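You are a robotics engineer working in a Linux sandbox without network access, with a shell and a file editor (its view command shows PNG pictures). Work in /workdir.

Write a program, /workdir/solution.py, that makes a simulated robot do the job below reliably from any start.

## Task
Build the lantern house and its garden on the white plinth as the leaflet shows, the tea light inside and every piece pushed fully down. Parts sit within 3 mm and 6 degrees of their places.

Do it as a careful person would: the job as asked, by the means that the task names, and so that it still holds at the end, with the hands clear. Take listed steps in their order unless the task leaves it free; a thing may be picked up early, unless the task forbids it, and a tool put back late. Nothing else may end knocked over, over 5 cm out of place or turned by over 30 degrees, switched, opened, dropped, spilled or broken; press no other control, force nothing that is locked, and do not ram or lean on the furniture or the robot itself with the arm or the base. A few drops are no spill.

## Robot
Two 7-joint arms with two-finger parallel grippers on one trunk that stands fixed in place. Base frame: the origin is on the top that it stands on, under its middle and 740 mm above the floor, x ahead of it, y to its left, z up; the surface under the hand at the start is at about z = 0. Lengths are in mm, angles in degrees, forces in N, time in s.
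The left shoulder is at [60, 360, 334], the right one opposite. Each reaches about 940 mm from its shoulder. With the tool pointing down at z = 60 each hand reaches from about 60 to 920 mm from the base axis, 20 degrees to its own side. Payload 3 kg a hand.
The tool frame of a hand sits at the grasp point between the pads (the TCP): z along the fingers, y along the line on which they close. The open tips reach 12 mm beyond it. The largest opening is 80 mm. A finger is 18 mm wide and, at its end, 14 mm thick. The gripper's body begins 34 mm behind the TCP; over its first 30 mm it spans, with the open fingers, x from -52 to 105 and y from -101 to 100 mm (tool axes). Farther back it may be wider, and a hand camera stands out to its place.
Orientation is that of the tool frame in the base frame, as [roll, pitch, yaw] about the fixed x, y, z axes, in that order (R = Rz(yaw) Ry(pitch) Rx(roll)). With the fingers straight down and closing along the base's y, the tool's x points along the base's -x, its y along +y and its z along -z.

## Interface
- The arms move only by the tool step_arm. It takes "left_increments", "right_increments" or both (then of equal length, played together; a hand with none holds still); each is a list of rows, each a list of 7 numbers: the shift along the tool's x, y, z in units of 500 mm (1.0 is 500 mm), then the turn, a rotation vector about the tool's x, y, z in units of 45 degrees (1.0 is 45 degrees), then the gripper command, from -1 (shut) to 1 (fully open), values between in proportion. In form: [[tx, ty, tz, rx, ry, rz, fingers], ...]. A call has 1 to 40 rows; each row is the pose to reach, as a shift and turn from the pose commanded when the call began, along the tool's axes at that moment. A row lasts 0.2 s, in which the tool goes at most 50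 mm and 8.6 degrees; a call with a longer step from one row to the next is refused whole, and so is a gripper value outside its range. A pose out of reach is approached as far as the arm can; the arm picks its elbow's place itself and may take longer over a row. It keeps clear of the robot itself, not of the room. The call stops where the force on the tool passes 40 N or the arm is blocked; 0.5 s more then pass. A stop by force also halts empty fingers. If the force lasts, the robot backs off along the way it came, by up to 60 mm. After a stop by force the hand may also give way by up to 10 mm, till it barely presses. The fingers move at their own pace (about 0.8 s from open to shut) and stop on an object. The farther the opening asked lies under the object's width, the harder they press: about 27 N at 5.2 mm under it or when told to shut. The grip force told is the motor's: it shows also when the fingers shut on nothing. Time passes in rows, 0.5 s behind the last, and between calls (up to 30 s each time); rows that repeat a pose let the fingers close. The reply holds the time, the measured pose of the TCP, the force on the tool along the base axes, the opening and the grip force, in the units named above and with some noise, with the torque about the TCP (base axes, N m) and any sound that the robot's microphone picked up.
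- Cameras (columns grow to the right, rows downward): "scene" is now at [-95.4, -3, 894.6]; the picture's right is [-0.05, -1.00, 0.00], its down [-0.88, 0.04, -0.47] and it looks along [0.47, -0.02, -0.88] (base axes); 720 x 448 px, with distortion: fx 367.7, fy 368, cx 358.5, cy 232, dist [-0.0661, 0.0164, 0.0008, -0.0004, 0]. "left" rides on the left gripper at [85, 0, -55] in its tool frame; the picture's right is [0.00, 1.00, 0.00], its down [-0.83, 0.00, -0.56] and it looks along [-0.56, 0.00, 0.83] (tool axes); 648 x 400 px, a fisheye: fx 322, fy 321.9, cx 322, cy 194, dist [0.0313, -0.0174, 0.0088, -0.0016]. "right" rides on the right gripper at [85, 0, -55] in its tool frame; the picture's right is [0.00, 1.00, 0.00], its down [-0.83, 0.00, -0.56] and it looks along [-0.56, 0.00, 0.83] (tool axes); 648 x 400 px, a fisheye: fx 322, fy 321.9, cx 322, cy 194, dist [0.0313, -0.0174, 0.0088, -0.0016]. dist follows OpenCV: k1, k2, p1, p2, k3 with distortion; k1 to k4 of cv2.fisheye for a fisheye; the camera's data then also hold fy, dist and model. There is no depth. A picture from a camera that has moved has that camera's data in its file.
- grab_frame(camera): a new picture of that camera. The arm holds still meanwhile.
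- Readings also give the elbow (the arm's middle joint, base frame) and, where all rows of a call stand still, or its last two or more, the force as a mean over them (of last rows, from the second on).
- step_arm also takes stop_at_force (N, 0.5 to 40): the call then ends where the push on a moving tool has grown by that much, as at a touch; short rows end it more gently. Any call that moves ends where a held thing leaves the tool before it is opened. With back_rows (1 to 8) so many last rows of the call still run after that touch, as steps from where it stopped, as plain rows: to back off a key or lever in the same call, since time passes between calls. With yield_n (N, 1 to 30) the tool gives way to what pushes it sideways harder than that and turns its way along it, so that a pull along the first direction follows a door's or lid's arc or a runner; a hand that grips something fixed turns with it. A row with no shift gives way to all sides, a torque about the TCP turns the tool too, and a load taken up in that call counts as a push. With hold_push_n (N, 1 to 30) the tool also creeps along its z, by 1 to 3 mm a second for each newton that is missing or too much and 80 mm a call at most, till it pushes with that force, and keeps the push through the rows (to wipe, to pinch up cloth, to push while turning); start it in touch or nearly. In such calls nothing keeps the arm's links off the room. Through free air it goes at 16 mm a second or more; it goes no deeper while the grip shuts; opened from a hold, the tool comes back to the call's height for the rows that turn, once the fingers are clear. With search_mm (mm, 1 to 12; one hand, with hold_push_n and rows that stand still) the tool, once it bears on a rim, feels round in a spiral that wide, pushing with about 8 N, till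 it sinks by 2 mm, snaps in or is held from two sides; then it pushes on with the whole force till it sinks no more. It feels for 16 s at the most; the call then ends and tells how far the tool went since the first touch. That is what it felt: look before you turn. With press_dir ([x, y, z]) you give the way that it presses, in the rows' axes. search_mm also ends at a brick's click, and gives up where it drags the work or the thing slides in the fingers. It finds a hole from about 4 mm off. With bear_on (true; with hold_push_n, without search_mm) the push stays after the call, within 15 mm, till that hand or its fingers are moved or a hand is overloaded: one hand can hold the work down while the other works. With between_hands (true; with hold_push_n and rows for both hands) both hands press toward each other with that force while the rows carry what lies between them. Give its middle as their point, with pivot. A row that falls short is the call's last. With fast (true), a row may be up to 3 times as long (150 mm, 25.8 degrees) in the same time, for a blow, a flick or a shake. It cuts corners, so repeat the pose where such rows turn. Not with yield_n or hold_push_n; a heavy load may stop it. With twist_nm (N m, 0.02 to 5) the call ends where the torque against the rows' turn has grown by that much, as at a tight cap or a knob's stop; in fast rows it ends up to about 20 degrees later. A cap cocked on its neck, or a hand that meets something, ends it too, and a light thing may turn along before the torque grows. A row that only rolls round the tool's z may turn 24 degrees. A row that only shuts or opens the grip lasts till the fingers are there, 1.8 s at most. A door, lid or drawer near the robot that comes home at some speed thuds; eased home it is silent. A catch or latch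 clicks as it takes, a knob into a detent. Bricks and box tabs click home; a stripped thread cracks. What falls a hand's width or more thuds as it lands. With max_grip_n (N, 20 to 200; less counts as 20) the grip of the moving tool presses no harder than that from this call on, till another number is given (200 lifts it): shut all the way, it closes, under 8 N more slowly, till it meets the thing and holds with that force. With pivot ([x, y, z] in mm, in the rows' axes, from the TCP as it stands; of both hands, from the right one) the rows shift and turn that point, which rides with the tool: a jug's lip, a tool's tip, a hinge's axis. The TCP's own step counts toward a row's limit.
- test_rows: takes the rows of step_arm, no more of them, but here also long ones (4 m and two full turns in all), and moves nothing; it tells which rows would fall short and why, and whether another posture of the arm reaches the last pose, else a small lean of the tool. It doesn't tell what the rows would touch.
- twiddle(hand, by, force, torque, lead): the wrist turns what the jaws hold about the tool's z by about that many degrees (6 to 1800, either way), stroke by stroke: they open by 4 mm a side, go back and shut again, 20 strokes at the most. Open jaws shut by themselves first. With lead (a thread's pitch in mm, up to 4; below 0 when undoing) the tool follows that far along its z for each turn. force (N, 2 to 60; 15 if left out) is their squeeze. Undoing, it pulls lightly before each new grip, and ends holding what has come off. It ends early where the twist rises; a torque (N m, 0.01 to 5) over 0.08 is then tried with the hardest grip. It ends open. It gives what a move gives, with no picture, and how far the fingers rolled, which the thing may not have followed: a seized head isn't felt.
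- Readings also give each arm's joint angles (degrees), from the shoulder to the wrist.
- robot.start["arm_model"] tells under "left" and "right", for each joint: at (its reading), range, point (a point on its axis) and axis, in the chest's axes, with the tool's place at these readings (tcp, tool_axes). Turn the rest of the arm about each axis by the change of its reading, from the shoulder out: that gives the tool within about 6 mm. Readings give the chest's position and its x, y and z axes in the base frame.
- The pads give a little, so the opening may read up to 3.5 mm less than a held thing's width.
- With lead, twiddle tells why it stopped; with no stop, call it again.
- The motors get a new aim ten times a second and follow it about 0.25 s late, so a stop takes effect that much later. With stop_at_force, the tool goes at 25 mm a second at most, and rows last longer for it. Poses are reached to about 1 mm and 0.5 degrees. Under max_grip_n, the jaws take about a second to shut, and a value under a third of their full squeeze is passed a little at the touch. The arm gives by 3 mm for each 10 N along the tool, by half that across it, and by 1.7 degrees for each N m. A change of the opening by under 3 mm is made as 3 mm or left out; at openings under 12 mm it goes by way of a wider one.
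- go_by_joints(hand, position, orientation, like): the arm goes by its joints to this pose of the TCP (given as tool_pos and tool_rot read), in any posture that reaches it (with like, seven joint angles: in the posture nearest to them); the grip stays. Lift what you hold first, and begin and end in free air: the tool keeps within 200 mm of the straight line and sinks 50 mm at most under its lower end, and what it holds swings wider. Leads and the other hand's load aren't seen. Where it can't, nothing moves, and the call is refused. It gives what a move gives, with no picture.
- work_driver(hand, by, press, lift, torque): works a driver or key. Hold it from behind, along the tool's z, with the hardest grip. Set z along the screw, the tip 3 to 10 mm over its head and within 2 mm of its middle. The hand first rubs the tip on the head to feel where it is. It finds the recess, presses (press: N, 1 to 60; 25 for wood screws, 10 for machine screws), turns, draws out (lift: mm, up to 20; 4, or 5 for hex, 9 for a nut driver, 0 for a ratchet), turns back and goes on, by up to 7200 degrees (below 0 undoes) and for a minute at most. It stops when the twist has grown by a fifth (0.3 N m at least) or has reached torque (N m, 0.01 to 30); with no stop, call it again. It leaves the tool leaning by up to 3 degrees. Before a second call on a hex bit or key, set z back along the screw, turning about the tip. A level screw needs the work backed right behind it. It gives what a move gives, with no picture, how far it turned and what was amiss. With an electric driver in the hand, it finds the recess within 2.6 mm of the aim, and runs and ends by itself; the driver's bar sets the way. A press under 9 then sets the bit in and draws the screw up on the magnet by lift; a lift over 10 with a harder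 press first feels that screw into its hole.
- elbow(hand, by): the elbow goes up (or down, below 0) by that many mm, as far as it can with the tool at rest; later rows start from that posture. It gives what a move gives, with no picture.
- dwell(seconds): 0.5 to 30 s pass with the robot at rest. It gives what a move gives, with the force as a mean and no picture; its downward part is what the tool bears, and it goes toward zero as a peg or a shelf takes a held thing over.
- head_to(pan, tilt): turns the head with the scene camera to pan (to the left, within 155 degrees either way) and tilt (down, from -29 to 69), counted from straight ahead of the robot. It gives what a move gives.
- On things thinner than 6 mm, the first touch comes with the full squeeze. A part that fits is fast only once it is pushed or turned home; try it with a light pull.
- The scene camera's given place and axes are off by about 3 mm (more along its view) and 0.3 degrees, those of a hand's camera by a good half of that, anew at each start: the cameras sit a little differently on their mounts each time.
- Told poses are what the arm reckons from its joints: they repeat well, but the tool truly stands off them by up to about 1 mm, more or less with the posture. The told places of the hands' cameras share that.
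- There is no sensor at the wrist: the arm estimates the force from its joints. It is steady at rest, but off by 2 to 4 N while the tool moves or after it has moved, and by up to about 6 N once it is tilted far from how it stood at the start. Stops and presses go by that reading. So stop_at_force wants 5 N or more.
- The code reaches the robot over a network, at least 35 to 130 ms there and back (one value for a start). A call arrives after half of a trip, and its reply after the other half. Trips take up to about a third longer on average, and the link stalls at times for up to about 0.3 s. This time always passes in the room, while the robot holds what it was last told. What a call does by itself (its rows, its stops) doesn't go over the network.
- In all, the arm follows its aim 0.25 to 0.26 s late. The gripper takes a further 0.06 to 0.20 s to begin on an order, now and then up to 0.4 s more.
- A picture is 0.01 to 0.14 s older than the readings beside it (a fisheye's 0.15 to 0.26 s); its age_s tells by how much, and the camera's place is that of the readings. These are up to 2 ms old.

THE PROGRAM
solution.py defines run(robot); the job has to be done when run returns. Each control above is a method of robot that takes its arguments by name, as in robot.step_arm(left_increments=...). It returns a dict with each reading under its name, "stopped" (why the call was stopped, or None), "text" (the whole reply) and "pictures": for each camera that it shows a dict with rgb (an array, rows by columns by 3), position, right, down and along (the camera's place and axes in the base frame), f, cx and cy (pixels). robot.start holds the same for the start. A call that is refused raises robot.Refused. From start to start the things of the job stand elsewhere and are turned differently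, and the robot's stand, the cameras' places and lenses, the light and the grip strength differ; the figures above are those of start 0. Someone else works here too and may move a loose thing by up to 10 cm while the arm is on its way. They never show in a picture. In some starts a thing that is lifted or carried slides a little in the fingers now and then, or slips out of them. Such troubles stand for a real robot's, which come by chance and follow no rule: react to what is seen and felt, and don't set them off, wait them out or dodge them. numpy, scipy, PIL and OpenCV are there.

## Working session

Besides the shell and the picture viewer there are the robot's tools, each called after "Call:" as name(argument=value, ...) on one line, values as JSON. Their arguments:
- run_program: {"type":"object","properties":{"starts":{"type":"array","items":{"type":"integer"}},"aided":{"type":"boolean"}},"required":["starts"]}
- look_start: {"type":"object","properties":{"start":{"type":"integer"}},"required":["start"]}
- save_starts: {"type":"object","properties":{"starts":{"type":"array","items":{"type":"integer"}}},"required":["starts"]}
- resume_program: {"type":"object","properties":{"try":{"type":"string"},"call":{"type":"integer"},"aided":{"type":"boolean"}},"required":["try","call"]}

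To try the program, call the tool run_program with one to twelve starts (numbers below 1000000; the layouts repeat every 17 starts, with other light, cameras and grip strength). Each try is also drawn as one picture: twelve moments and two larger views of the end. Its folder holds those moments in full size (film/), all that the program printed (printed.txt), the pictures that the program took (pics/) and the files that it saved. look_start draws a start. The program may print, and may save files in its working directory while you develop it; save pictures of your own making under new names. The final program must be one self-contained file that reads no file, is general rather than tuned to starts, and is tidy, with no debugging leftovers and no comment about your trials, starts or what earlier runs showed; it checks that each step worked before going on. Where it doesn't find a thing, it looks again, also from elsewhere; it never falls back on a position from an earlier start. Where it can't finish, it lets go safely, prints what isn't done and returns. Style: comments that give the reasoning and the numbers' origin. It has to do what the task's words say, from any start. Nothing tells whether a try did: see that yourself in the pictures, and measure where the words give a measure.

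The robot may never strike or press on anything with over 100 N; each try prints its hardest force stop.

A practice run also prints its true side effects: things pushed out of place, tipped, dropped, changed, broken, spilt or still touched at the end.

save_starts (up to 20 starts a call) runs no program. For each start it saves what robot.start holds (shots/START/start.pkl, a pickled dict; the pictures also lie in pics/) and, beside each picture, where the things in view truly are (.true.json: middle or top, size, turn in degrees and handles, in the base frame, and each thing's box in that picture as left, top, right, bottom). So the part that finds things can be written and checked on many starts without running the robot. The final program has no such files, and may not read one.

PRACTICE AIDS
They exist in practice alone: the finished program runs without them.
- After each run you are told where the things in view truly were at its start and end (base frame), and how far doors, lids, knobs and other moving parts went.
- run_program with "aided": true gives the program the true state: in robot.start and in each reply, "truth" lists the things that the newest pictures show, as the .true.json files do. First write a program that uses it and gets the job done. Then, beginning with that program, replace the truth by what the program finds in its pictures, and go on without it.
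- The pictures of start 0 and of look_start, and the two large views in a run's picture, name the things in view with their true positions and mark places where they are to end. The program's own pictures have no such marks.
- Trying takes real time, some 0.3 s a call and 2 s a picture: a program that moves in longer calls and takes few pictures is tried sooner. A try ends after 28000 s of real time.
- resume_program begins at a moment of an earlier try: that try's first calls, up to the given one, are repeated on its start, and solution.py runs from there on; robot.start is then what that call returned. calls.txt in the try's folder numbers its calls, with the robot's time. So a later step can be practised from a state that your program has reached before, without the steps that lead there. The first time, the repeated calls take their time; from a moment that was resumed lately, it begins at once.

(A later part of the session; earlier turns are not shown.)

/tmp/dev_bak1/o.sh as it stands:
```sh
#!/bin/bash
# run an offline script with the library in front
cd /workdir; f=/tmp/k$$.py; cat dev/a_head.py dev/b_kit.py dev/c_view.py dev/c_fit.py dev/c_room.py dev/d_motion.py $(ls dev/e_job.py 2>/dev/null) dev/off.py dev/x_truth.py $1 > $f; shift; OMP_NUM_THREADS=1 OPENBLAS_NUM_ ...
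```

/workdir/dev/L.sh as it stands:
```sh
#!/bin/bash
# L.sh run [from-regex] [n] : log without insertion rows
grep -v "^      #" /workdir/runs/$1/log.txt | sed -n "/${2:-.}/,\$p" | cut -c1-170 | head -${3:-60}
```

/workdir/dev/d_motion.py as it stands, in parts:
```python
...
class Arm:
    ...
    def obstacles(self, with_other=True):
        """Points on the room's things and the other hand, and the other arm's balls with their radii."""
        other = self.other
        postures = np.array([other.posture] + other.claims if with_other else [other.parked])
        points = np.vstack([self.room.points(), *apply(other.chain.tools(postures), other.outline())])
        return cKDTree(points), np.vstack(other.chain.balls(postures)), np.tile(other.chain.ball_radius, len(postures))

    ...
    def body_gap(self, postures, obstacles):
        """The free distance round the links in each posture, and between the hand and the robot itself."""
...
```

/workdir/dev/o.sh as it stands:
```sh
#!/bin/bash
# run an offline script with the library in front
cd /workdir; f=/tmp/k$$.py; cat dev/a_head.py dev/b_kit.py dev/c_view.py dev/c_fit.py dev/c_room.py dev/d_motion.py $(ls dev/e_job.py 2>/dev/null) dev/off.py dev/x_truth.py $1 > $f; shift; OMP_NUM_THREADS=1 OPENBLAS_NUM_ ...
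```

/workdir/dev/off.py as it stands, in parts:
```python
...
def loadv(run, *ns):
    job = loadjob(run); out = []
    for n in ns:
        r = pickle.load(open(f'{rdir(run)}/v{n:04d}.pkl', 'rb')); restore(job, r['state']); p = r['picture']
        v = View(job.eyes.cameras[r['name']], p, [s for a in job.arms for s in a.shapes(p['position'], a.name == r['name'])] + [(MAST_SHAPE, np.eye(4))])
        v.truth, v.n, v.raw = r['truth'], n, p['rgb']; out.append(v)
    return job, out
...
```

Call:
run_program(starts=[21,26,27,31,33,19,23,30,32,29], aided=true)

```text
start 21: the program ran to its end; ended at 657 s after 359 calls; force stops 1, the hardest at 41 N; side effects: none; picture: runs/024_start21/film.png
truly, at the start (base frame, mm): house plinth middle [247.0, -53.0, 11.0], turned 179.0 degrees; battery tea light middle [167.0, 158.0, 24.0], turned -115.0 degrees; door gable middle [389.0, 194.0, 62.0], turned -90.0 degrees; window gable middle [454.0, 194.0, 62.0], turned -90.0 degrees; side wall middle [259.0, 193.0, 36.0], turned -90.0 degrees; dark fir half middle [323.0, 323.0, 47.0], turned -90.0 degrees; pale fir half middle [390.0, -435.0, 48.0], turned -90.0 degrees; picket fence middle [260.0, -435.0, 28.0], turned -90.0 degrees; side wall middle [324.0, 193.0, 36.0], turned -90.0 degrees; dark fir half middle [388.0, 324.0, 47.0], turned -90.0 degrees; pale fir half middle [450.0, -435.0, 48.0], turned -90.0 degrees; picket fence middle [320.0, -435.0, 28.0], turned -90.0 degrees; house roof middle [390.0, -310.0, 41.0], turned -90.0 degrees; brick chimney middle [506.0, -429.0, 12.0], turned 111.0 degrees; wooden snowman middle [283.0, -224.0, 34.0], turned -120.0 degrees; house leaflet middle [580.0, -55.0, 133.0], turned -90.0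 degrees
truly, at the end (base frame, mm): house plinth middle [247.0, -53.0, 11.0], turned 179.0 degrees; door gable middle [247.0, -39.0, 60.0], turned 179.0 degrees; window gable middle [245.0, -111.0, 60.0], turned 179.0 degrees; side wall middle [206.0, -74.0, 46.0], turned -91.0 degrees; dark fir half middle [509.0, 267.0, 6.0], turned -125.0 degrees; pale fir half middle [390.0, -435.0, 48.0], turned -90.0 degrees; picket fence middle [260.0, -435.0, 28.0], turned -90.0 degrees; side wall middle [286.0, -76.0, 46.0], turned -91.0 degrees; dark fir half middle [389.0, 324.0, 47.0], turned -90.0 degrees; pale fir half middle [450.0, -435.0, 48.0], turned -90.0 degrees; picket fence middle [320.0, -435.0, 28.0], turned -90.0 degrees; house roof middle [246.0, -75.0, 103.0], turned -1.0 degrees; brick chimney middle [246.0, -75.0, 134.0], turned -1.0 degrees; wooden snowman middle [283.0, -224.0, 34.0], turned -120.0 degrees; parts board middle [330.0, -360.0, 10.0], turned -90.0 degrees
the right arm finds no free way.
the right arm finds no free way.
the right arm finds no free way.
the right arm finds no free way.
the right arm finds no free way.
the right arm finds no free way.
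Stopped, as the right arm finds no free way. Not done: dark fir half, dark fir half, pale fir half, pale fir half, picke

start 26: the program ran to its end; ended at 1556 s after 749 calls; force stops 0; side effects: none; picture: runs/024_start26/film.png
truly, at the start (base frame, mm): house plinth middle [279.0, 100.0, 11.0], turned -145.0 degrees; battery tea light middle [245.0, 504.0, 27.0], turned -22.0 degrees; door gable middle [437.0, 397.0, 62.0], turned -99.0 degrees; window gable middle [501.0, 388.0, 62.0], turned -99.0 degrees; side wall middle [308.0, 417.0, 36.0], turned -99.0 degrees; dark fir half middle [392.0, 536.0, 47.0], turned -99.0 degrees; pale fir half middle [440.0, -285.0, 48.0], turned -90.0 degrees; picket fence middle [310.0, -285.0, 28.0], turned -90.0 degrees; side wall middle [372.0, 407.0, 36.0], turned -99.0 degrees; dark fir half middle [456.0, 526.0, 47.0], turned -99.0 degrees; pale fir half middle [500.0, -285.0, 48.0], turned -90.0 degrees; picket fence middle [370.0, -285.0, 28.0], turned -90.0 degrees; house roof middle [440.0, -160.0, 41.0], turned -90.0 degrees; brick chimney middle [356.0, -216.0, 30.0], turned -147.0 degrees; wooden snowman middle [295.0, -213.0, 21.0], turned 177.0 degrees; house leaflet middle [630.0, 95.0, 133.0], turned -90.0 degrees
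truly, at the end (base frame, mm): house plinth middle [279.0, 99.0, 11.0], turned -145.0 degrees; door gable middle [272.0, 111.0, 60.0], turned -146.0 degrees; window gable middle [312.0, 51.0, 60.0], turned -146.0 degrees; side wall middle [259.0, 58.0, 46.0], turned 124.0 degrees; dark fir half middle [218.0, 8.0, 45.0], turned 34.0 degrees; pale fir half middle [218.0, 8.0, 58.0], turned 123.0 degrees; picket fence middle [310.0, -285.0, 28.0], turned -90.0 degrees; side wall middle [325.0, 104.0, 46.0], turned -55.0 degrees; dark fir half middle [376.0, 106.0, 20.0], turned -147.0 degrees; pale fir half middle [421.0, 145.0, 20.0], turned 125.0 degrees; picket fence middle [370.0, -285.0, 28.0], turned -90.0 degrees; house roof middle [292.0, 81.0, 103.0], turned -146.0 degrees; brick chimney middle [292.0, 81.0, 134.0], turned -146.0 degrees; wooden snowman middle [295.0, -213.0, 21.0], turned 177.0 degrees; parts board middle [386.0, 461.0, 10.0], turned -99.0 degrees
the left arm finds no free way.
the door gable has slid in the fingers.
the roof has slipped out of the fingers.
the pale fir half does not go in.
the pale fir half has slid in the fingers.
the pale fir half has slid in the fingers.
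Stopped, as there was no room to grip the dark fir half. Not done: dark fir half, pale fir half, picket fence, picket fe

start 27: the program ran to its end; ended at 1352 s after 760 calls; force stops 1, the hardest at 40 N; side effects: none; picture: runs/024_start27/film.png
truly, at the start (base frame, mm): house plinth middle [234.0, -103.0, 11.0], turned -86.0 degrees; battery tea light middle [167.0, 162.0, 24.0], turned 172.0 degrees; door gable middle [390.0, 145.0, 62.0], turned -90.0 degrees; window gable middle [455.0, 145.0, 62.0], turned -90.0 degrees; side wall middle [260.0, 145.0, 36.0], turned -90.0 degrees; dark fir half middle [325.0, 275.0, 47.0], turned -90.0 degrees; pale fir half middle [390.0, -485.0, 48.0], turned -90.0 degrees; picket fence middle [260.0, -485.0, 28.0], turned -90.0 degrees; side wall middle [325.0, 145.0, 36.0], turned -90.0 degrees; dark fir half middle [390.0, 275.0, 47.0], turned -90.0 degrees; pale fir half middle [450.0, -485.0, 48.0], turned -90.0 degrees; picket fence middle [320.0, -485.0, 28.0], turned -90.0 degrees; house roof middle [390.0, -360.0, 41.0], turned -90.0 degrees; brick chimney middle [505.0, -507.0, 12.0], turned -4.0 degrees; wooden snowman middle [301.0, -290.0, 42.0], turned 74.0 degrees; house leaflet middle [580.0, -105.0, 133.0], turned -90.0 degrees
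truly, at the end (base frame, mm): house plinth middle [234.0, -103.0, 11.0], turned -86.0 degrees; door gable middle [220.0, -105.0, 60.0], turned -86.0 degrees; window gable middle [292.0, -100.0, 60.0], turned -86.0 degrees; side wall middle [259.0, -142.0, 46.0], turned -176.0 degrees; dark fir half middle [281.0, -203.0, 45.0], turned 94.0 degrees; pale fir half middle [280.0, -203.0, 58.0], turned -175.0 degrees; picket fence middle [581.0, -600.0, 2.0], turned -120.0 degrees; side wall middle [253.0, -62.0, 46.0], turned -176.0 degrees; dark fir half middle [267.0, 1.0, 45.0], turned 94.0 degrees; pale fir half middle [267.0, 1.0, 58.0], turned -177.0 degrees; picket fence middle [320.0, -485.0, 28.0], turned -90.0 degrees; house roof middle [256.0, -102.0, 103.0], turned -86.0 degrees; brick chimney middle [257.0, -102.0, 134.0], turned -86.0 degrees; wooden snowman middle [301.0, -290.0, 42.0], turned 74.0 degrees; parts board middle [330.0, -410.0, 10.0], turned -90.0 degrees
the left arm finds no free way.
the picket fence lay badly in the fingers.
the picket fence lay badly in the fingers.
the picket fence lay badly in the fingers.
the picket fence lay badly in the fingers.
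the picket fence lay badly in the fingers.
Stopped, as the picket fence lay badly in the fingers. Not done: picket fence, picket fence, snowman.

start 31: the program ran to its end; ended at 1111 s after 608 calls; force stops 2, the hardest at 40 N; side effects: none; picture: runs/024_start31/film.png
truly, at the start (base frame, mm): house plinth middle [256.0, -65.0, 11.0], turned -16.0 degrees; battery tea light middle [152.0, 110.0, 19.0], turned 176.0 degrees; door gable middle [403.0, 257.0, 62.0], turned -90.0 degrees; window gable middle [468.0, 257.0, 62.0], turned -90.0 degrees; side wall middle [273.0, 258.0, 36.0], turned -90.0 degrees; dark fir half middle [339.0, 387.0, 47.0], turned -90.0 degrees; pale fir half middle [390.0, -435.0, 48.0], turned -90.0 degrees; picket fence middle [260.0, -435.0, 28.0], turned -90.0 degrees; side wall middle [338.0, 257.0, 36.0], turned -90.0 degrees; dark fir half middle [404.0, 387.0, 47.0], turned -90.0 degrees; pale fir half middle [450.0, -435.0, 48.0], turned -90.0 degrees; picket fence middle [320.0, -435.0, 28.0], turned -90.0 degrees; house roof middle [390.0, -285.0, 41.0], turned 31.0 degrees; brick chimney middle [327.0, -513.0, 12.0], turned 91.0 degrees; wooden snowman middle [258.0, -338.0, 21.0], turned 6.0 degrees; house leaflet middle [588.0, -61.0, 133.0], turned -89.0 degrees
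truly, at the end (base frame, mm): house plinth middle [256.0, -64.0, 11.0], turned -16.0 degrees; door gable middle [253.0, -78.0, 60.0], turned 164.0 degrees; side wall middle [301.0, -54.0, 46.0], turned -106.0 degrees; dark fir half middle [366.0, -54.0, 45.0], turned -16.0 degrees; pale fir half middle [390.0, -435.0, 48.0], turned -90.0 degrees; picket fence middle [260.0, -435.0, 28.0], turned -90.0 degrees; side wall middle [224.0, -32.0, 46.0], turned -106.0 degrees; dark fir half middle [631.0, 290.0, 2.0], turned -105.0 degrees; pale fir half middle [450.0, -435.0, 48.0], turned -90.0 degrees; picket fence middle [320.0, -435.0, 28.0], turned -90.0 degrees; house roof middle [263.0, -44.0, 103.0], turned 164.0 degrees; brick chimney middle [263.0, -43.0, 134.0], turned -16.0 degrees; wooden snowman middle [258.0, -338.0, 21.0], turned 6.0 degrees; parts board middle [330.0, -360.0, 10.0], turned -90.0 degrees; parts board middle [344.0, 312.0, 10.0], turned -90.0 degrees
the dark fir half lay badly in the fingers.
the dark fir half lay badly in the fingers.
the dark fir half lay badly in the fingers.
the dark fir half lay badly in the fingers.
the dark fir half lay badly in the fingers.
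the fingers missed the dark fir half.
Stopped, as there was no room to grip the dark fir half. Not done: dark fir half, pale fir half, pale fir half, picket f

start 33: the program ran to its end; ended at 1120 s after 631 calls; force stops 0; side effects: none; picture: runs/024_start33/film.png
truly, at the start (base frame, mm): house plinth middle [263.0, 27.0, 11.0], turned 15.0 degrees; battery tea light middle [215.0, 238.0, 23.0], turned 129.0 degrees; door gable middle [440.0, 245.0, 62.0], turned -90.0 degrees; window gable middle [505.0, 245.0, 62.0], turned -90.0 degrees; side wall middle [310.0, 245.0, 36.0], turned -90.0 degrees; dark fir half middle [375.0, 375.0, 47.0], turned -90.0 degrees; pale fir half middle [440.0, -385.0, 48.0], turned -90.0 degrees; picket fence middle [310.0, -385.0, 28.0], turned -90.0 degrees; side wall middle [375.0, 245.0, 36.0], turned -90.0 degrees; dark fir half middle [440.0, 375.0, 47.0], turned -90.0 degrees; pale fir half middle [500.0, -385.0, 48.0], turned -90.0 degrees; picket fence middle [370.0, -385.0, 28.0], turned -90.0 degrees; house roof middle [449.0, -241.0, 41.0], turned -104.0 degrees; brick chimney middle [334.0, -464.0, 12.0], turned -93.0 degrees; wooden snowman middle [500.0, -505.0, 13.0], turned 180.0 degrees; house leaflet middle [630.0, -5.0, 133.0], turned -90.0 degrees
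truly, at the end (base frame, mm): house plinth middle [263.0, 27.0, 11.0], turned 15.0 degrees; door gable middle [266.0, 13.0, 60.0], turned -165.0 degrees; window gable middle [248.0, 83.0, 60.0], turned -165.0 degrees; side wall middle [296.0, 59.0, 46.0], turned -75.0 degrees; dark fir half middle [351.0, 92.0, 45.0], turned 15.0 degrees; pale fir half middle [440.0, -385.0, 48.0], turned -90.0 degrees; picket fence middle [310.0, -385.0, 28.0], turned -90.0 degrees; side wall middle [219.0, 38.0, 46.0], turned -75.0 degrees; dark fir half middle [590.0, -350.0, 2.0], turned -142.0 degrees; pale fir half middle [500.0, -385.0, 48.0], turned -90.0 degrees; picket fence middle [370.0, -385.0, 28.0], turned -90.0 degrees; house roof middle [257.0, 49.0, 103.0], turned -165.0 degrees; brick chimney middle [257.0, 49.0, 134.0], turned -165.0 degrees; wooden snowman middle [500.0, -505.0, 13.0], turned 180.0 degrees; parts board middle [380.0, -310.0, 10.0], turned -90.0 degrees; parts board middle [378.0, 300.0, 10.0], turned -90.0 degrees
the dark fir half lay badly in the fingers.
the dark fir half lay badly in the fingers.
the dark fir half lay badly in the fingers.
the dark fir half lay badly in the fingers.
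the dark fir half lay badly in the fingers.
the dark fir half lay badly in the fingers.
Stopped, as there was no room to grip the dark fir half. Not done: dark fir half, pale fir half, pale fir half, picket f

start 19: the program ran to its end; ended at 1180 s after 632 calls; force stops 0; side effects: none; picture: runs/024_start19/film.png
truly, at the start (base frame, mm): house plinth middle [284.0, -58.0, 11.0], turned -15.0 degrees; battery tea light middle [200.0, 239.0, 27.0], turned 177.0 degrees; door gable middle [390.0, 195.0, 62.0], turned -90.0 degrees; window gable middle [455.0, 195.0, 62.0], turned -90.0 degrees; side wall middle [260.0, 195.0, 36.0], turned -90.0 degrees; dark fir half middle [325.0, 325.0, 47.0], turned -90.0 degrees; pale fir half middle [390.0, -435.0, 48.0], turned -90.0 degrees; picket fence middle [260.0, -435.0, 28.0], turned -90.0 degrees; side wall middle [325.0, 195.0, 36.0], turned -90.0 degrees; dark fir half middle [390.0, 325.0, 47.0], turned -90.0 degrees; pale fir half middle [450.0, -435.0, 48.0], turned -90.0 degrees; picket fence middle [320.0, -435.0, 28.0], turned -90.0 degrees; house roof middle [374.0, -287.0, 41.0], turned -72.0 degrees; brick chimney middle [255.0, -335.0, 30.0], turned -90.0 degrees; wooden snowman middle [291.0, -427.0, 42.0], turned 175.0 degrees; house leaflet middle [586.0, -55.0, 133.0], turned -91.0 degrees
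truly, at the end (base frame, mm): house plinth middle [285.0, -58.0, 11.0], turned -15.0 degrees; door gable middle [282.0, -72.0, 60.0], turned -15.0 degrees; window gable middle [301.0, -2.0, 60.0], turned -15.0 degrees; side wall middle [329.0, -47.0, 46.0], turned -105.0 degrees; dark fir half middle [394.0, -46.0, 45.0], turned -15.0 degrees; pale fir half middle [394.0, -46.0, 58.0], turned -106.0 degrees; picket fence middle [313.0, -136.0, 26.0], turned 165.0 degrees; side wall middle [252.0, -27.0, 46.0], turned -105.0 degrees; dark fir half middle [197.0, 7.0, 45.0], turned -15.0 degrees; pale fir half middle [197.0, 7.0, 58.0], turned -105.0 degrees; picket fence middle [221.0, -111.0, 26.0], turned 165.0 degrees; house roof middle [291.0, -37.0, 103.0], turned 165.0 degrees; brick chimney middle [291.0, -37.0, 134.0], turned -15.0 degrees; wooden snowman middle [377.0, -120.0, 42.0], turned 102.0 degrees; parts board middle [330.0, -360.0, 10.0], turned -90.0 degrees
the picket fence lay badly in the fingers.
The lantern house and its garden are built.

start 23: the program ran to its end; ended at 1189 s after 620 calls; force stops 0; side effects: none; picture: runs/024_start23/film.png
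truly, at the start (base frame, mm): house plinth middle [287.0, 27.0, 11.0], turned -167.0 degrees; battery tea light middle [215.0, 376.0, 27.0], turned 19.0 degrees; door gable middle [390.0, 295.0, 62.0], turned -90.0 degrees; window gable middle [455.0, 295.0, 62.0], turned -90.0 degrees; side wall middle [260.0, 295.0, 36.0], turned -90.0 degrees; dark fir half middle [325.0, 425.0, 47.0], turned -90.0 degrees; pale fir half middle [423.0, -389.0, 48.0], turned -87.0 degrees; picket fence middle [294.0, -396.0, 28.0], turned -87.0 degrees; side wall middle [325.0, 295.0, 36.0], turned -90.0 degrees; dark fir half middle [390.0, 425.0, 47.0], turned -90.0 degrees; pale fir half middle [483.0, -386.0, 48.0], turned -87.0 degrees; picket fence middle [354.0, -393.0, 28.0], turned -87.0 degrees; house roof middle [417.0, -264.0, 41.0], turned -87.0 degrees; brick chimney middle [313.0, -317.0, 30.0], turned -33.0 degrees; wooden snowman middle [280.0, -232.0, 43.0], turned -87.0 degrees; house leaflet middle [580.0, 45.0, 133.0], turned -90.0 degrees
truly, at the end (base frame, mm): house plinth middle [287.0, 27.0, 11.0], turned -167.0 degrees; window gable middle [300.0, -30.0, 60.0], turned -167.0 degrees; side wall middle [253.0, -4.0, 46.0], turned 103.0 degrees; dark fir half middle [197.0, -35.0, 45.0], turned -168.0 degrees; pale fir half middle [197.0, -34.0, 58.0], turned 102.0 degrees; picket fence middle [225.0, 83.0, 26.0], turned 13.0 degrees; side wall middle [331.0, 15.0, 46.0], turned -77.0 degrees; dark fir half middle [396.0, 11.0, 45.0], turned -167.0 degrees; pale fir half middle [396.0, 11.0, 58.0], turned 103.0 degrees; picket fence middle [319.0, 104.0, 26.0], turned 13.0 degrees; house roof middle [292.0, 5.0, 103.0], turned 13.0 degrees; brick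 chimney middle [292.0, 5.0, 134.0], turned 13.0 degrees; wooden snowman middle [177.0, 38.0, 42.0], turned 145.0 degrees; parts board middle [330.0, 350.0, 10.0], turned -90.0 degrees; parts board middle [360.0, -318.0, 10.0], turned -87.0 degrees
the left arm finds no free way.
the left arm finds no free way.
the left arm finds no free way.
The lantern house and its garden are built.

start 30: the program ran to its end; ended at 1527 s after 865 calls; force stops 0; side effects: none; picture: runs/024_start30/film.png
truly, at the start (base frame, mm): house plinth middle [246.0, -112.0, 11.0], turned -173.0 degrees; battery tea light middle [209.0, 236.0, 27.0], turned -177.0 degrees; door gable middle [390.0, 195.0, 62.0], turned -90.0 degrees; window gable middle [455.0, 195.0, 62.0], turned -90.0 degrees; side wall middle [260.0, 195.0, 36.0], turned -90.0 degrees; dark fir half middle [325.0, 325.0, 47.0], turned -90.0 degrees; pale fir half middle [403.0, -484.0, 48.0], turned -86.0 degrees; picket fence middle [274.0, -493.0, 28.0], turned -86.0 degrees; side wall middle [325.0, 195.0, 36.0], turned -90.0 degrees; dark fir half middle [390.0, 325.0, 47.0], turned -90.0 degrees; pale fir half middle [463.0, -480.0, 48.0], turned -86.0 degrees; picket fence middle [333.0, -489.0, 28.0], turned -86.0 degrees; house roof middle [370.0, -362.0, 41.0], turned -109.0 degrees; brick chimney middle [262.0, -393.0, 30.0], turned -86.0 degrees; wooden snowman middle [257.0, -328.0, 43.0], turned -86.0 degrees; house leaflet middle [580.0, -55.0, 133.0], turned -90.0 degrees
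truly, at the end (base frame, mm): house plinth middle [246.0, -112.0, 11.0], turned -173.0 degrees; door gable middle [245.0, -98.0, 60.0], turned -173.0 degrees; window gable middle [254.0, -170.0, 60.0], turned -173.0 degrees; side wall middle [210.0, -139.0, 46.0], turned -83.0 degrees; dark fir half middle [150.0, -164.0, 45.0], turned 7.0 degrees; pale fir half middle [150.0, -164.0, 58.0], turned 97.0 degrees; picket fence middle [541.0, -362.0, 2.0], turned 62.0 degrees; side wall middle [289.0, -129.0, 46.0], turned -83.0 degrees; dark fir half middle [353.0, -139.0, 45.0], turned -174.0 degrees; pale fir half middle [352.0, -139.0, 58.0], turned 97.0 degrees; picket fence middle [334.0, -489.0, 28.0], turned -86.0 degrees; house roof middle [249.0, -135.0, 103.0], turned 7.0 degrees; brick chimney middle [249.0, -135.0, 134.0], turned -173.0 degrees; wooden snowman middle [258.0, -329.0, 43.0], turned -86.0 degrees; parts board middle [339.0, -413.0, 10.0], turned -86.0 degrees
the left arm finds no free way.
the left arm finds no free way.
the dark fir half lay badly in the fingers.
the right arm finds no free way.
the pale fir half lay badly in the fingers.
the picket fence lay badly in the fingers.
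Stopped, as the picket fence lay badly in the fingers. Not done: picket fence, picket fence, snowman.

start 32: the program ran to its end; ended at 767 s after 360 calls; force stops 0; side effects: none; picture: runs/024_start32/film.png
truly, at the start (base frame, mm): house plinth middle [296.0, 82.0, 11.0], turned -88.0 degrees; battery tea light middle [193.0, 426.0, 27.0], turned -35.0 degrees; door gable middle [390.0, 345.0, 62.0], turned -90.0 degrees; window gable middle [455.0, 345.0, 62.0], turned -90.0 degrees; side wall middle [260.0, 345.0, 36.0], turned -90.0 degrees; dark fir half middle [325.0, 475.0, 47.0], turned -90.0 degrees; pale fir half middle [390.0, -285.0, 48.0], turned -90.0 degrees; picket fence middle [260.0, -285.0, 28.0], turned -90.0 degrees; side wall middle [325.0, 345.0, 36.0], turned -90.0 degrees; dark fir half middle [390.0, 475.0, 47.0], turned -90.0 degrees; pale fir half middle [450.0, -285.0, 48.0], turned -90.0 degrees; picket fence middle [320.0, -285.0, 28.0], turned -90.0 degrees; house roof middle [390.0, -160.0, 41.0], turned -90.0 degrees; brick chimney middle [274.0, -198.0, 30.0], turned -114.0 degrees; wooden snowman middle [255.0, -120.0, 43.0], turned -90.0 degrees; house leaflet middle [580.0, 95.0, 133.0], turned -90.0 degrees
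truly, at the end (base frame, mm): house plinth middle [296.0, 82.0, 11.0], turned -88.0 degrees; battery tea light middle [319.0, 82.0, 37.0], turned -133.0 degrees; door gable middle [282.0, 82.0, 60.0], turned -88.0 degrees; window gable middle [354.0, 84.0, 60.0], turned 92.0 degrees; side wall middle [260.0, 345.0, 36.0], turned -90.0 degrees; dark fir half middle [325.0, 475.0, 47.0], turned -90.0 degrees; pale fir half middle [390.0, -285.0, 48.0], turned -90.0 degrees; picket fence middle [260.0, -285.0, 28.0], turned -90.0 degrees; side wall middle [325.0, 345.0, 36.0], turned -90.0 degrees; dark fir half middle [390.0, 475.0, 47.0], turned -90.0 degrees; pale fir half middle [450.0, -285.0, 48.0], turned -90.0 degrees; picket fence middle [320.0, -285.0, 28.0], turned -90.0 degrees; house roof middle [390.0, -160.0, 41.0], turned -90.0 degrees; brick chimney middle [274.0, -198.0, 30.0], turned -114.0 degrees; wooden snowman middle [255.0, -120.0, 43.0], turned -90.0 degrees; parts board middle [330.0, 400.0, 10.0], turned -90.0 degrees
the right arm did not arrive (out of reach).
the right arm did not arrive (out of reach).
the right arm did not arrive (out of reach).
the right arm did not arrive (out of reach).
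the right arm did not arrive (out of reach).
the left arm did not arrive (out of reach).
Stopped, as the right arm did not arrive (out of reach). Not done: side wall, side wall, roof, chimney, dark fir half, d

start 29: the program ran to its end; ended at 1162 s after 635 calls; force stops 0; side effects: none; picture: runs/024_start29/film.png
truly, at the start (base frame, mm): house plinth middle [343.0, -87.0, 11.0], turned 6.0 degrees; battery tea light middle [132.0, 231.0, 19.0], turned 127.0 degrees; door gable middle [440.0, 145.0, 62.0], turned -90.0 degrees; window gable middle [505.0, 145.0, 62.0], turned -90.0 degrees; side wall middle [310.0, 145.0, 36.0], turned -90.0 degrees; dark fir half middle [375.0, 275.0, 47.0], turned -90.0 degrees; pale fir half middle [440.0, -485.0, 48.0], turned -90.0 degrees; picket fence middle [310.0, -485.0, 28.0], turned -90.0 degrees; side wall middle [375.0, 145.0, 36.0], turned -90.0 degrees; dark fir half middle [440.0, 275.0, 47.0], turned -90.0 degrees; pale fir half middle [500.0, -485.0, 48.0], turned -90.0 degrees; picket fence middle [370.0, -485.0, 28.0], turned -90.0 degrees; house roof middle [440.0, -360.0, 41.0], turned -90.0 degrees; brick chimney middle [529.0, -387.0, 30.0], turned -88.0 degrees; wooden snowman middle [316.0, -352.0, 42.0], turned 76.0 degrees; house leaflet middle [639.0, -104.0, 133.0], turned -90.0 degrees
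truly, at the end (base frame, mm): house plinth middle [343.0, -87.0, 11.0], turned 6.0 degrees; door gable middle [345.0, -101.0, 60.0], turned -174.0 degrees; window gable middle [337.0, -29.0, 60.0], turned -174.0 degrees; side wall middle [380.0, -61.0, 46.0], turned -84.0 degrees; dark fir half middle [440.0, -36.0, 45.0], turned 6.0 degrees; pale fir half middle [440.0, -36.0, 58.0], turned 97.0 degrees; picket fence middle [398.0, -150.0, 26.0], turned -174.0 degrees; side wall middle [301.0, -69.0, 46.0], turned -84.0 degrees; dark fir half middle [237.0, -58.0, 45.0], turned 6.0 degrees; pale fir half middle [237.0, -58.0, 58.0], turned -86.0 degrees; picket fence middle [302.0, -160.0, 26.0], turned -174.0 degrees; house roof middle [341.0, -64.0, 103.0], turned -174.0 degrees; brick chimney middle [341.0, -65.0, 134.0], turned 6.0 degrees; wooden snowman middle [451.0, -111.0, 42.0], turned 83.0 degrees; parts board middle [380.0, -410.0, 10.0], turned -90.0 degrees
the tea light has moved.
The lantern house and its garden are built.
```

```bash
cd /workdir; dev/L.sh 024_start21 "== .* dark fir" 45
```

```text
== #309 dark fir half t=556.3 cpu=93
  locate dark fir half [316] True [s0.87 c0.76 g0.54 e0.68] [-0.1  0.6  0.1 -0.   0.  -0.4] 0.6 TRUE d [ 0.2  0.4 -0.1] tilt 0 dyaw -0.0
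  plan 16.2 ('right', 4, 24, 0, 3) 4.3s
  locate dark fir half [316, 323] True [s0.87 c0.80 g0.56 e0.75] [-0.1 -0.2  0.4 -0.  -0.  -0.2] 0.5 TRUE d [-0.3  0.9 -0.1] tilt 0 dyaw 0.3
  #326 take w 3.7 [s0.50 c0.98 g0.54 e0.76]
Trying again, as the right arm finds no free way.
== #328 dark fir half t=598.0 cpu=103
Trying again, as the right arm finds no free way.
== #330 dark fir half t=600.1 cpu=106
Trying again, as the right arm finds no free way.
== #332 dark fir half t=603.4 cpu=108
Trying again, as the right arm finds no free way.
== #334 dark fir half t=606.8 cpu=110
Trying again, as the right arm finds no free way.
== #336 dark fir half t=610.5 cpu=113
Trying again, as the right arm finds no free way.
== #338 dark fir half t=614.0 cpu=115
Trying again, as the right arm finds no free way.
== #340 dark fir half t=617.5 cpu=118
Trying again, as the right arm finds no free way.
== #342 dark fir half t=621.6 cpu=121
Trying again, as the right arm finds no free way.
== #344 dark fir half t=625.2 cpu=123
Trying again, as the right arm finds no free way.
== #346 dark fir half t=628.5 cpu=125
Trying again, as the right arm finds no free way.
== #348 dark fir half t=632.0 cpu=128
    #354 step_arm ['stopped in row 8 (right hand): the force on the tool changed by as much as was asked; the commanded pose now l']
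  #356 set down at [540.5 239.7 110.7] None
Stopped, as the right arm finds no free way. Not done: dark fir half, dark fir half, pale fir half, pale fir half, picket fence, picket fence, snowman.
```

```bash
cd /workdir; dev/L.sh 024_start32 "== .* side wall" 40
```

```text
== #178 side wall t=346.4 cpu=86
  locate side wall [185] True [s0.86 c0.93 g0.33 e0.76] [0.  0.9 0.  0.  0.  0.1] 0.9 TRUE d [-0.1 -1.  -0. ] tilt 0 dyaw 0.2
  plan 6.3 ('right', 4, 24, 0, 2) 2.4s
  locate side wall [185, 192] True [s0.86 c0.94 g0.35 e0.70] [-0.1  0.4  0.3  0.1  0.  -0.1] 0.5 TRUE d [ 1.1 -0.6  0. ] tilt 0 dyaw -0.1
    #193 step_arm ["right hand out of reach, approached as far as the arm can: row 1 (row 1: the arm would meet the robot's body; "]
  #193 take w 23.6 [s0.76 c0.98 g0.37 e0.54]
Trying again, as the right arm did not arrive (out of reach).
== #193 side wall t=379.9 cpu=94
  locate house parts board [200] False [s0.38 c0.97 g0.93 e0.52] [330.9 399.4   9.9] yaw 0 lean 0 TRUE d [ 0.9 -0.6 -0.1] tilt 0 dyaw 0.4 [5.1 5.1] 0.2s
  locate side wall [200] True [s0.87 c0.91 g0.37 e0.77] [-0.1  1.1  0.1  0.   0.  -0.1] 1.1 TRUE d [-0.5 -1.  -0.2] tilt 0 dyaw 0.1
  plan 6.1 ('right', 4, 24, 0, 2) 2.3s
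  locate side wall [200, 207] True [s0.88 c0.90 g0.34 e0.78] [-0.2  0.2  0.3  0.   0.  -0.1] 0.4 TRUE d [ 1.3 -0.2 -0. ] tilt 0 dyaw -0.1
    #208 step_arm ["right hand out of reach, approached as far as the arm can: row 1 (row 1: the arm would meet the robot's body; "]
  #208 take w 23.6 [s0.76 c0.90 g0.25 e0.80]
Trying again, as the right arm did not arrive (out of reach).
== #208 side wall t=412.9 cpu=101
  locate side wall [215] True [s0.84 c0.87 g0.23 e0.65] [-0.   0.1  0.1  0.   0.  -0.1] 0.1 TRUE d [ 0.8 -0.9 -0. ] tilt 0 dyaw -0.1
  plan 10.2 ('right', 4, 24, 0, 2) 2.8s
  locate side wall [215, 222] True [s0.88 c0.90 g0.28 e0.64] [-0.1  0.3  0.2  0.   0.   0.1] 0.4 TRUE d [ 1.5 -0.7 -0.1] tilt 0 dyaw 0.1
    #223 step_arm ["right hand out of reach, approached as far as the arm can: row 1 (row 1: the arm would meet the robot's body; "]
  #223 take w 23.6 [s0.76 c0.99 g0.36 e0.56]
Trying again, as the right arm did not arrive (out of reach).
== #223 side wall t=450.2 cpu=109
  locate side wall [230] True [s0.85 c0.89 g0.33 e0.66] [-0.   1.   0.1  0.  -0.  -0.1] 1.0 TRUE d [-0.1 -0.8 -0.1] tilt 0 dyaw 0.0
  plan 16.2 ('right', 4, 24, 0, 2) 3.2s
  locate side wall [230, 237] True [s0.88 c0.87 g0.28 e0.63] [-0.2  0.3  0.2  0.1  0.  -0.2] 0.4 TRUE d [ 1.1 -0.5  0.1] tilt 0 dyaw -0.2
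    #238 step_arm ["right hand out of reach, approached as far as the arm can: row 1 (row 1: the arm would meet the robot's body; "]
  #238 take w 23.6 [s0.76 c0.99 g0.40 e0.50]
Trying again, as the right arm did not arrive (out of reach).
== #238 side wall t=484.8 cpu=118
  locate side wall [245] True [s0.87 c0.91 g0.37 e0.73] [ 0.   1.   0.1  0.  -0.  -0. ] 1.0 TRUE d [-0.  -0.7 -0.1] tilt 0 dyaw 0.2
  plan 12.0 ('right', 4, 24, 0, 2) 3.1s
  locate side wall [245, 253] True [s0.85 c0.90 g0.32 e0.74] [ 0.   0.1  0.3  0.   0.  -0. ] 0.3 TRUE d [ 1.3  0.1 -0. ] tilt 0 dyaw 0.0
    #254 step_arm ["right hand out of reach, approached as far as the arm can: row 1 (row 1: the arm would meet the robot's body; "]
  #254 take w 23.6 [s0.74 c0.91 g0.26 e0.78]
Trying again, as the right arm did not arrive (out of reach).
== #254 side wall t=521.3 cpu=127
  locate side wall [261] True [s0.87 c0.93 g0.33 e0.77] [ 0.1  0.6  0.1  0.   0.  -0.3] 0.6 TRUE d [ 0.4 -0.8 -0.1] tilt 0 dyaw -0.2
  plan 18.4 ('left', 4, 24, 0, 2) 2.7s
  locate side wall [261, 267] True [s0.87 c0.92 g0.33 e0.77] [0.  0.5 0.2 0.  0.  0. ] 0.5 TRUE d [ 0.4 -0.4 -0. ] tilt 0 dyaw 0.0
```

```bash
cd /workdir; dev/L.sh 024_start32 "== #254" 40 | cut -c1-150; cat > /tmp/t.py <<'E'
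for run,n in (('024_start32',192),('024_start32',267)):
    job,(v,)=loadv(run,n)
    for a in job.arms:
        print(a.name,a.tool[:3,3],a.posture, a.body_gap(a.posture[None],a.obstacles()))
E
dev/o.sh /tmp/t.py; ls runs/024_start32 | head -20; grep -n "^193\|^ *193" -A3 runs/024_start32/calls.txt | cut -c1-600 | head
```

```text
== #254 side wall t=521.3 cpu=127
  locate side wall [261] True [s0.87 c0.93 g0.33 e0.77] [ 0.1  0.6  0.1  0.   0.  -0.3] 0.6 TRUE d [ 0.4 -0.8 -0.1] tilt 0 dyaw -0.2
  plan 18.4 ('left', 4, 24, 0, 2) 2.7s
  locate side wall [261, 267] True [s0.87 c0.92 g0.33 e0.77] [0.  0.5 0.2 0.  0.  0. ] 0.5 TRUE d [ 0.4 -0.4 -0. ] tilt 0 dyaw 0.0
    #268 step_arm ["left hand out of reach, approached as far as the arm can: row 1 (row 1: the arm would meet the robot's body; s"]
  #268 take w 23.6 [s0.75 c0.93 g0.31 e0.80]
Trying again, as the left arm did not arrive (out of reach).
== #268 side wall t=551.0 cpu=135
  locate side wall [275] True [s0.87 c0.87 g0.21 e0.66] [0.2 0.1 0.1 0.  0.  0.3] 0.3 TRUE d [ 0.6 -0.8 -0.1] tilt 0 dyaw 0.4
  plan 17.8 ('right', 4, 24, 0, 2) 3.0s
  locate side wall [275, 282] True [s0.85 c0.88 g0.25 e0.64] [ 0.   0.3  0.2  0.1  0.  -0. ] 0.3 TRUE d [ 1.2 -0.2 -0. ] tilt 0 dyaw -0.0
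    #283 step_arm ["right hand out of reach, approached as far as the arm can: row 1 (row 1: the arm would meet the robot's body; "]
  #283 take w 23.6 [s0.76 c1.00 g0.40 e0.59]
Trying again, as the right arm did not arrive (out of reach).
== #283 side wall t=587.0 cpu=144
  locate side wall [290] True [s0.86 c0.90 g0.34 e0.72] [-0.2  0.9  0.1  0.   0.   0.1] 1.0 TRUE d [-0.1 -1.  -0. ] tilt 0 dyaw 0.3
  plan 22.0 ('left', 4, 24, 0, 2) 3.3s
  locate side wall [290, 297] True [s0.87 c0.89 g0.31 e0.70] [-0.2  0.1  0.4  0.1  0.   0. ] 0.5 TRUE d [ 0.6 -1.2  0.1] tilt 0 dyaw 0.1
    #298 step_arm ["left hand out of reach, approached as far as the arm can: row 1 (row 1: the arm would meet the robot's body; s"]
  #298 take w 23.6 [s0.75 c0.85 g0.21 e0.63]
Trying again, as the left arm did not arrive (out of reach).
== #298 side wall t=621.2 cpu=153
  locate side wall [305] True [s0.87 c0.89 g0.27 e0.72] [0.  0.6 0.1 0.  0.  0.1] 0.6 TRUE d [ 0.4 -1.  -0.1] tilt 0 dyaw 0.1
  plan 16.7 ('right', 4, 24, 0, 2) 3.1s
  locate side wall [305, 312] True [s0.88 c0.89 g0.26 e0.72] [ 0.   0.1  0.3  0.   0.  -0.2] 0.3 TRUE d [ 1.1  0.3 -0. ] tilt 0 dyaw -0.2
    #313 step_arm ["right hand out of reach, approached as far as the arm can: row 1 (row 1: the arm would meet the robot's body; "]
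  #313 take w 23.6 [s0.75 c0.94 g0.27 e0.79]
Trying again, as the right arm did not arrive (out of reach).
== #313 side wall t=658.7 cpu=162
  locate side wall [320] True [s0.87 c0.88 g0.34 e0.65] [-0.1  1.4  0.1  0.   0.   0.3] 1.4 TRUE d [-0.6 -1.  -0. ] tilt 0 dyaw 0.5
  plan 18.6 ('right', 4, 24, 0, 2) 3.0s
  locate side wall [320, 327] True [s0.88 c0.86 g0.25 e0.63] [0.  0.  0.3 0.  0.  0. ] 0.3 TRUE d [ 1.3 -0.  -0. ] tilt 0 dyaw 0.1
    #328 step_arm ["right hand out of reach, approached as far as the arm can: row 1 (row 1: the arm would meet the robot's body; "]
  #328 take w 23.6 [s0.75 c0.93 g0.24 e0.76]
Trying again, as the right arm did not arrive (out of reach).
== #328 side wall t=694.0 cpu=171
  locate side wall [335] True [s0.86 c0.92 g0.31 e0.74] [0.  1.  0.1 0.  0.  0.3] 1.0 TRUE d [ 0.  -0.9 -0.1] tilt 0 dyaw 0.3
  plan 22.1 ('left', 4, 24, 0, 2) 2.9s
  locate side wall [335, 341] True [s0.89 c0.90 g0.30 e0.72] [-0.1  0.3  0.4  0.  -0.   0.1] 0.5 TRUE d [ 0.4 -0.8  0. ] tilt 0 dyaw 0.1
    #342 step_arm ["left hand out of reach, approached as far as the arm can: row 1 (row 1: the arm would meet the robot's body; s"]
left [380.2 470.  400.1] [ -9.7 -40.5  -7.5 145.3  -4.9  75.2   0.8] [49.21]
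right [259.8 344.1 114.2] [  31.3   77.3   73.3   75.2  -73.    77.7 -167.2] [11.48]
left [260.6 343.6 114.9] [-89.8  11.2 105.  162.8 151.  -22.7 -48.1] [5.65]
right [ 380.2 -470.8  400.1] [ -9.8 -40.7  -7.5 145.5  -5.1  74.9   0.8] [166.43]
calls.txt
film
film.png
log.txt
pics
printed.txt
s0059.pkl
s0104.pkl
s0144.pkl
s0178.pkl
s0193.pkl
s0208.pkl
s0223.pkl
s0238.pkl
s0254.pkl
s0268.pkl
s0283.pkl
s0298.pkl
s0313.pkl
s0328.pkl
193:193 386.7 s dwell
194-194 386.9 s grab_frame
195-195 394.1 s go_by_joints
196-196 395.3 s dwell
```

```bash
cd /workdir; sed -n 186,193p runs/024_start32/calls.txt; grep -c REFUSED runs/024*/log.txt; dev/L.sh 024_start31 "== .* dark fir" 70 | cut -c1-160 | tail -n +9
```

```text
186 375.8 s go_by_joints
187 376.7 s step_arm
188 377.8 s dwell
189 378.0 s grab_frame
190 379.9 s step_arm
191 382.8 s go_by_joints
192 385.6 s go_by_joints
193 386.7 s dwell
runs/024_start19/log.txt:4
runs/024_start21/log.txt:0
runs/024_start23/log.txt:6
runs/024_start26/log.txt:6
runs/024_start27/log.txt:0
runs/024_start29/log.txt:0
runs/024_start30/log.txt:2
runs/024_start31/log.txt:0
runs/024_start32/log.txt:6
runs/024_start33/log.txt:0
  confirm dark fir half [357, 358] True [s0.88 c0.79 g0.63 e0.77] [-0.6 -0.3 -0.  -0.   0.   0.8] 0.7 TRUE d [ 0.  -0.6 -0. ] tilt 0 dyaw 1.0
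== #360 dark fir half t=647.1 cpu=125
  locate dark fir half [367] True [s0.88 c0.78 g0.63 e0.72] [-0.2  0.6  0.1  0.   0.  -0.6] 0.6 TRUE d [ 0.2 -0.5 -0. ] tilt 0 dyaw -0.9
  pass inf None 0.0s
  pass inf None 0.0s
  pass inf None 0.0s
  pass inf None 0.0s
  pass inf None 0.0s
  pass inf None 0.0s
  pass inf None 0.0s
  pass inf None 0.0s
  pass inf None 0.0s
  pass inf None 0.0s
  pass inf None 0.0s
  pass inf None 0.0s
  plan 51.4 ('right', 4, 24, 15, 3) 4.1s
  locate dark fir half [367, 374] True [s0.88 c0.81 g0.63 e0.69] [ 0.3  0.1  0.2 -0.   0.  -1. ] 0.4 TRUE d [1.9 0.7 0.1] tilt 0 dyaw -1.2
  #377 take w 3.8 [s0.48 c0.91 g0.53 e0.64]
  pass inf None 0.0s
    #383 step_arm ['stopped in row 8 (right hand): the force on the tool changed by as much as was asked; the commanded pose now l']
  #385 set down at [379.9  80.  114.8] None
Trying again, as the dark fir half lay badly in the fingers.
== #385 dark fir half t=699.5 cpu=134
  ALARM dark fir half [390] TRUE d [14.6 46.9 21.9] tilt 107
  locate* dark fir half [393, 396] True [s0.98 c0.91 g0.82 e0.90] [367.   37.7  20.6] yaw 75 lean 107 TRUE d [ 0.1  0.1 -0.2] tilt 107 [6.3 6.2 6.2] 5.9s
  locate* dark fir half [399, 402] True [s0.99 c0.91 g0.84 e0.90] [366.9  37.7  20.9] yaw 75 lean 107 TRUE d [-0.   0.2  0.1] tilt 107 [6.4 2.8 2.4] 1.9s
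  locate dark fir half [399, 402] True [s0.99 c0.92 g0.86 e0.90] [366.9  37.7  21. ] yaw 75 lean 107 TRUE d [0.  0.2 0.1] tilt 107 [6.4] 0.2s
  locate* dark fir half [405, 408] True [s0.98 c0.91 g0.85 e0.90] [366.9  37.7  20.7] yaw 75 lean 107 TRUE d [ 0.1  0.1 -0.1] tilt 107 [6.4 2.9 2.3] 1.8s
  locate dark fir half [405, 408] True [s0.99 c0.91 g0.84 e0.90] [366.9  37.7  20.7] yaw 75 lean 107 TRUE d [ 0.1  0.1 -0.1] tilt 107 [6.4] 0.2s
  pass inf None 0.0s
  pass inf None 0.0s
  pass inf None 0.0s
  pass inf None 0.0s
  pass inf None 0.0s
  pass inf None 0.0s
  pass inf None 0.0s
  pass inf None 0.0s
  pass inf None 0.0s
  pass inf None 0.0s
  pass inf None 0.0s
  pass inf None 0.0s
  plan 52.5 ('right', 4, 24, 120, 2) 1.5s
  locate dark fir half [405, 408, 415] True [s0.99 c0.91 g0.84 e0.83] [368.5  37.7  21.4] yaw 75 lean 107 TRUE d [1.6 0.1 0.6] tilt 107 [5.8] 0.2s
  #418 take w 3.5 [s0.66 c0.92 g0.92 e0.57]
  pass inf None 0.0s
    #423 step_arm ['stopped in row 8 (right hand): the force on the tool changed by as much as was asked; the commanded pose now l']
  #425 set down at [379.7  79.2 108.7] None
Trying again, as the dark fir half lay badly in the fingers.
== #425 dark fir half t=772.8 cpu=150
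  locate* dark fir half [432, 435] True [s0.99 c0.90 g0.86 e0.93] [374.9  77.8  20.7] yaw -152 lean 107 TRUE d [-0.5 -0.4 -0.2] tilt 107 [6.8 6.8 6.8] 5.9s
  locate dark fir half [432, 435] True [s0.99 c0.90 g0.86 e0.93] [374.9  77.8  20.7] yaw -152 lean 107 TRUE d [-0.5 -0.4 -0.2] tilt 107 [6.8] 0.1s
  pass inf None 0.0s
  pass inf None 0.0s
  pass inf None 0.0s
  pass inf None 0.0s
  pass inf None 0.0s
  pass inf None 0.0s
  pass inf None 0.0s
  pass inf None 0.0s
  pass inf None 0.0s
  pass inf None 0.0s
  pass inf None 0.0s
```

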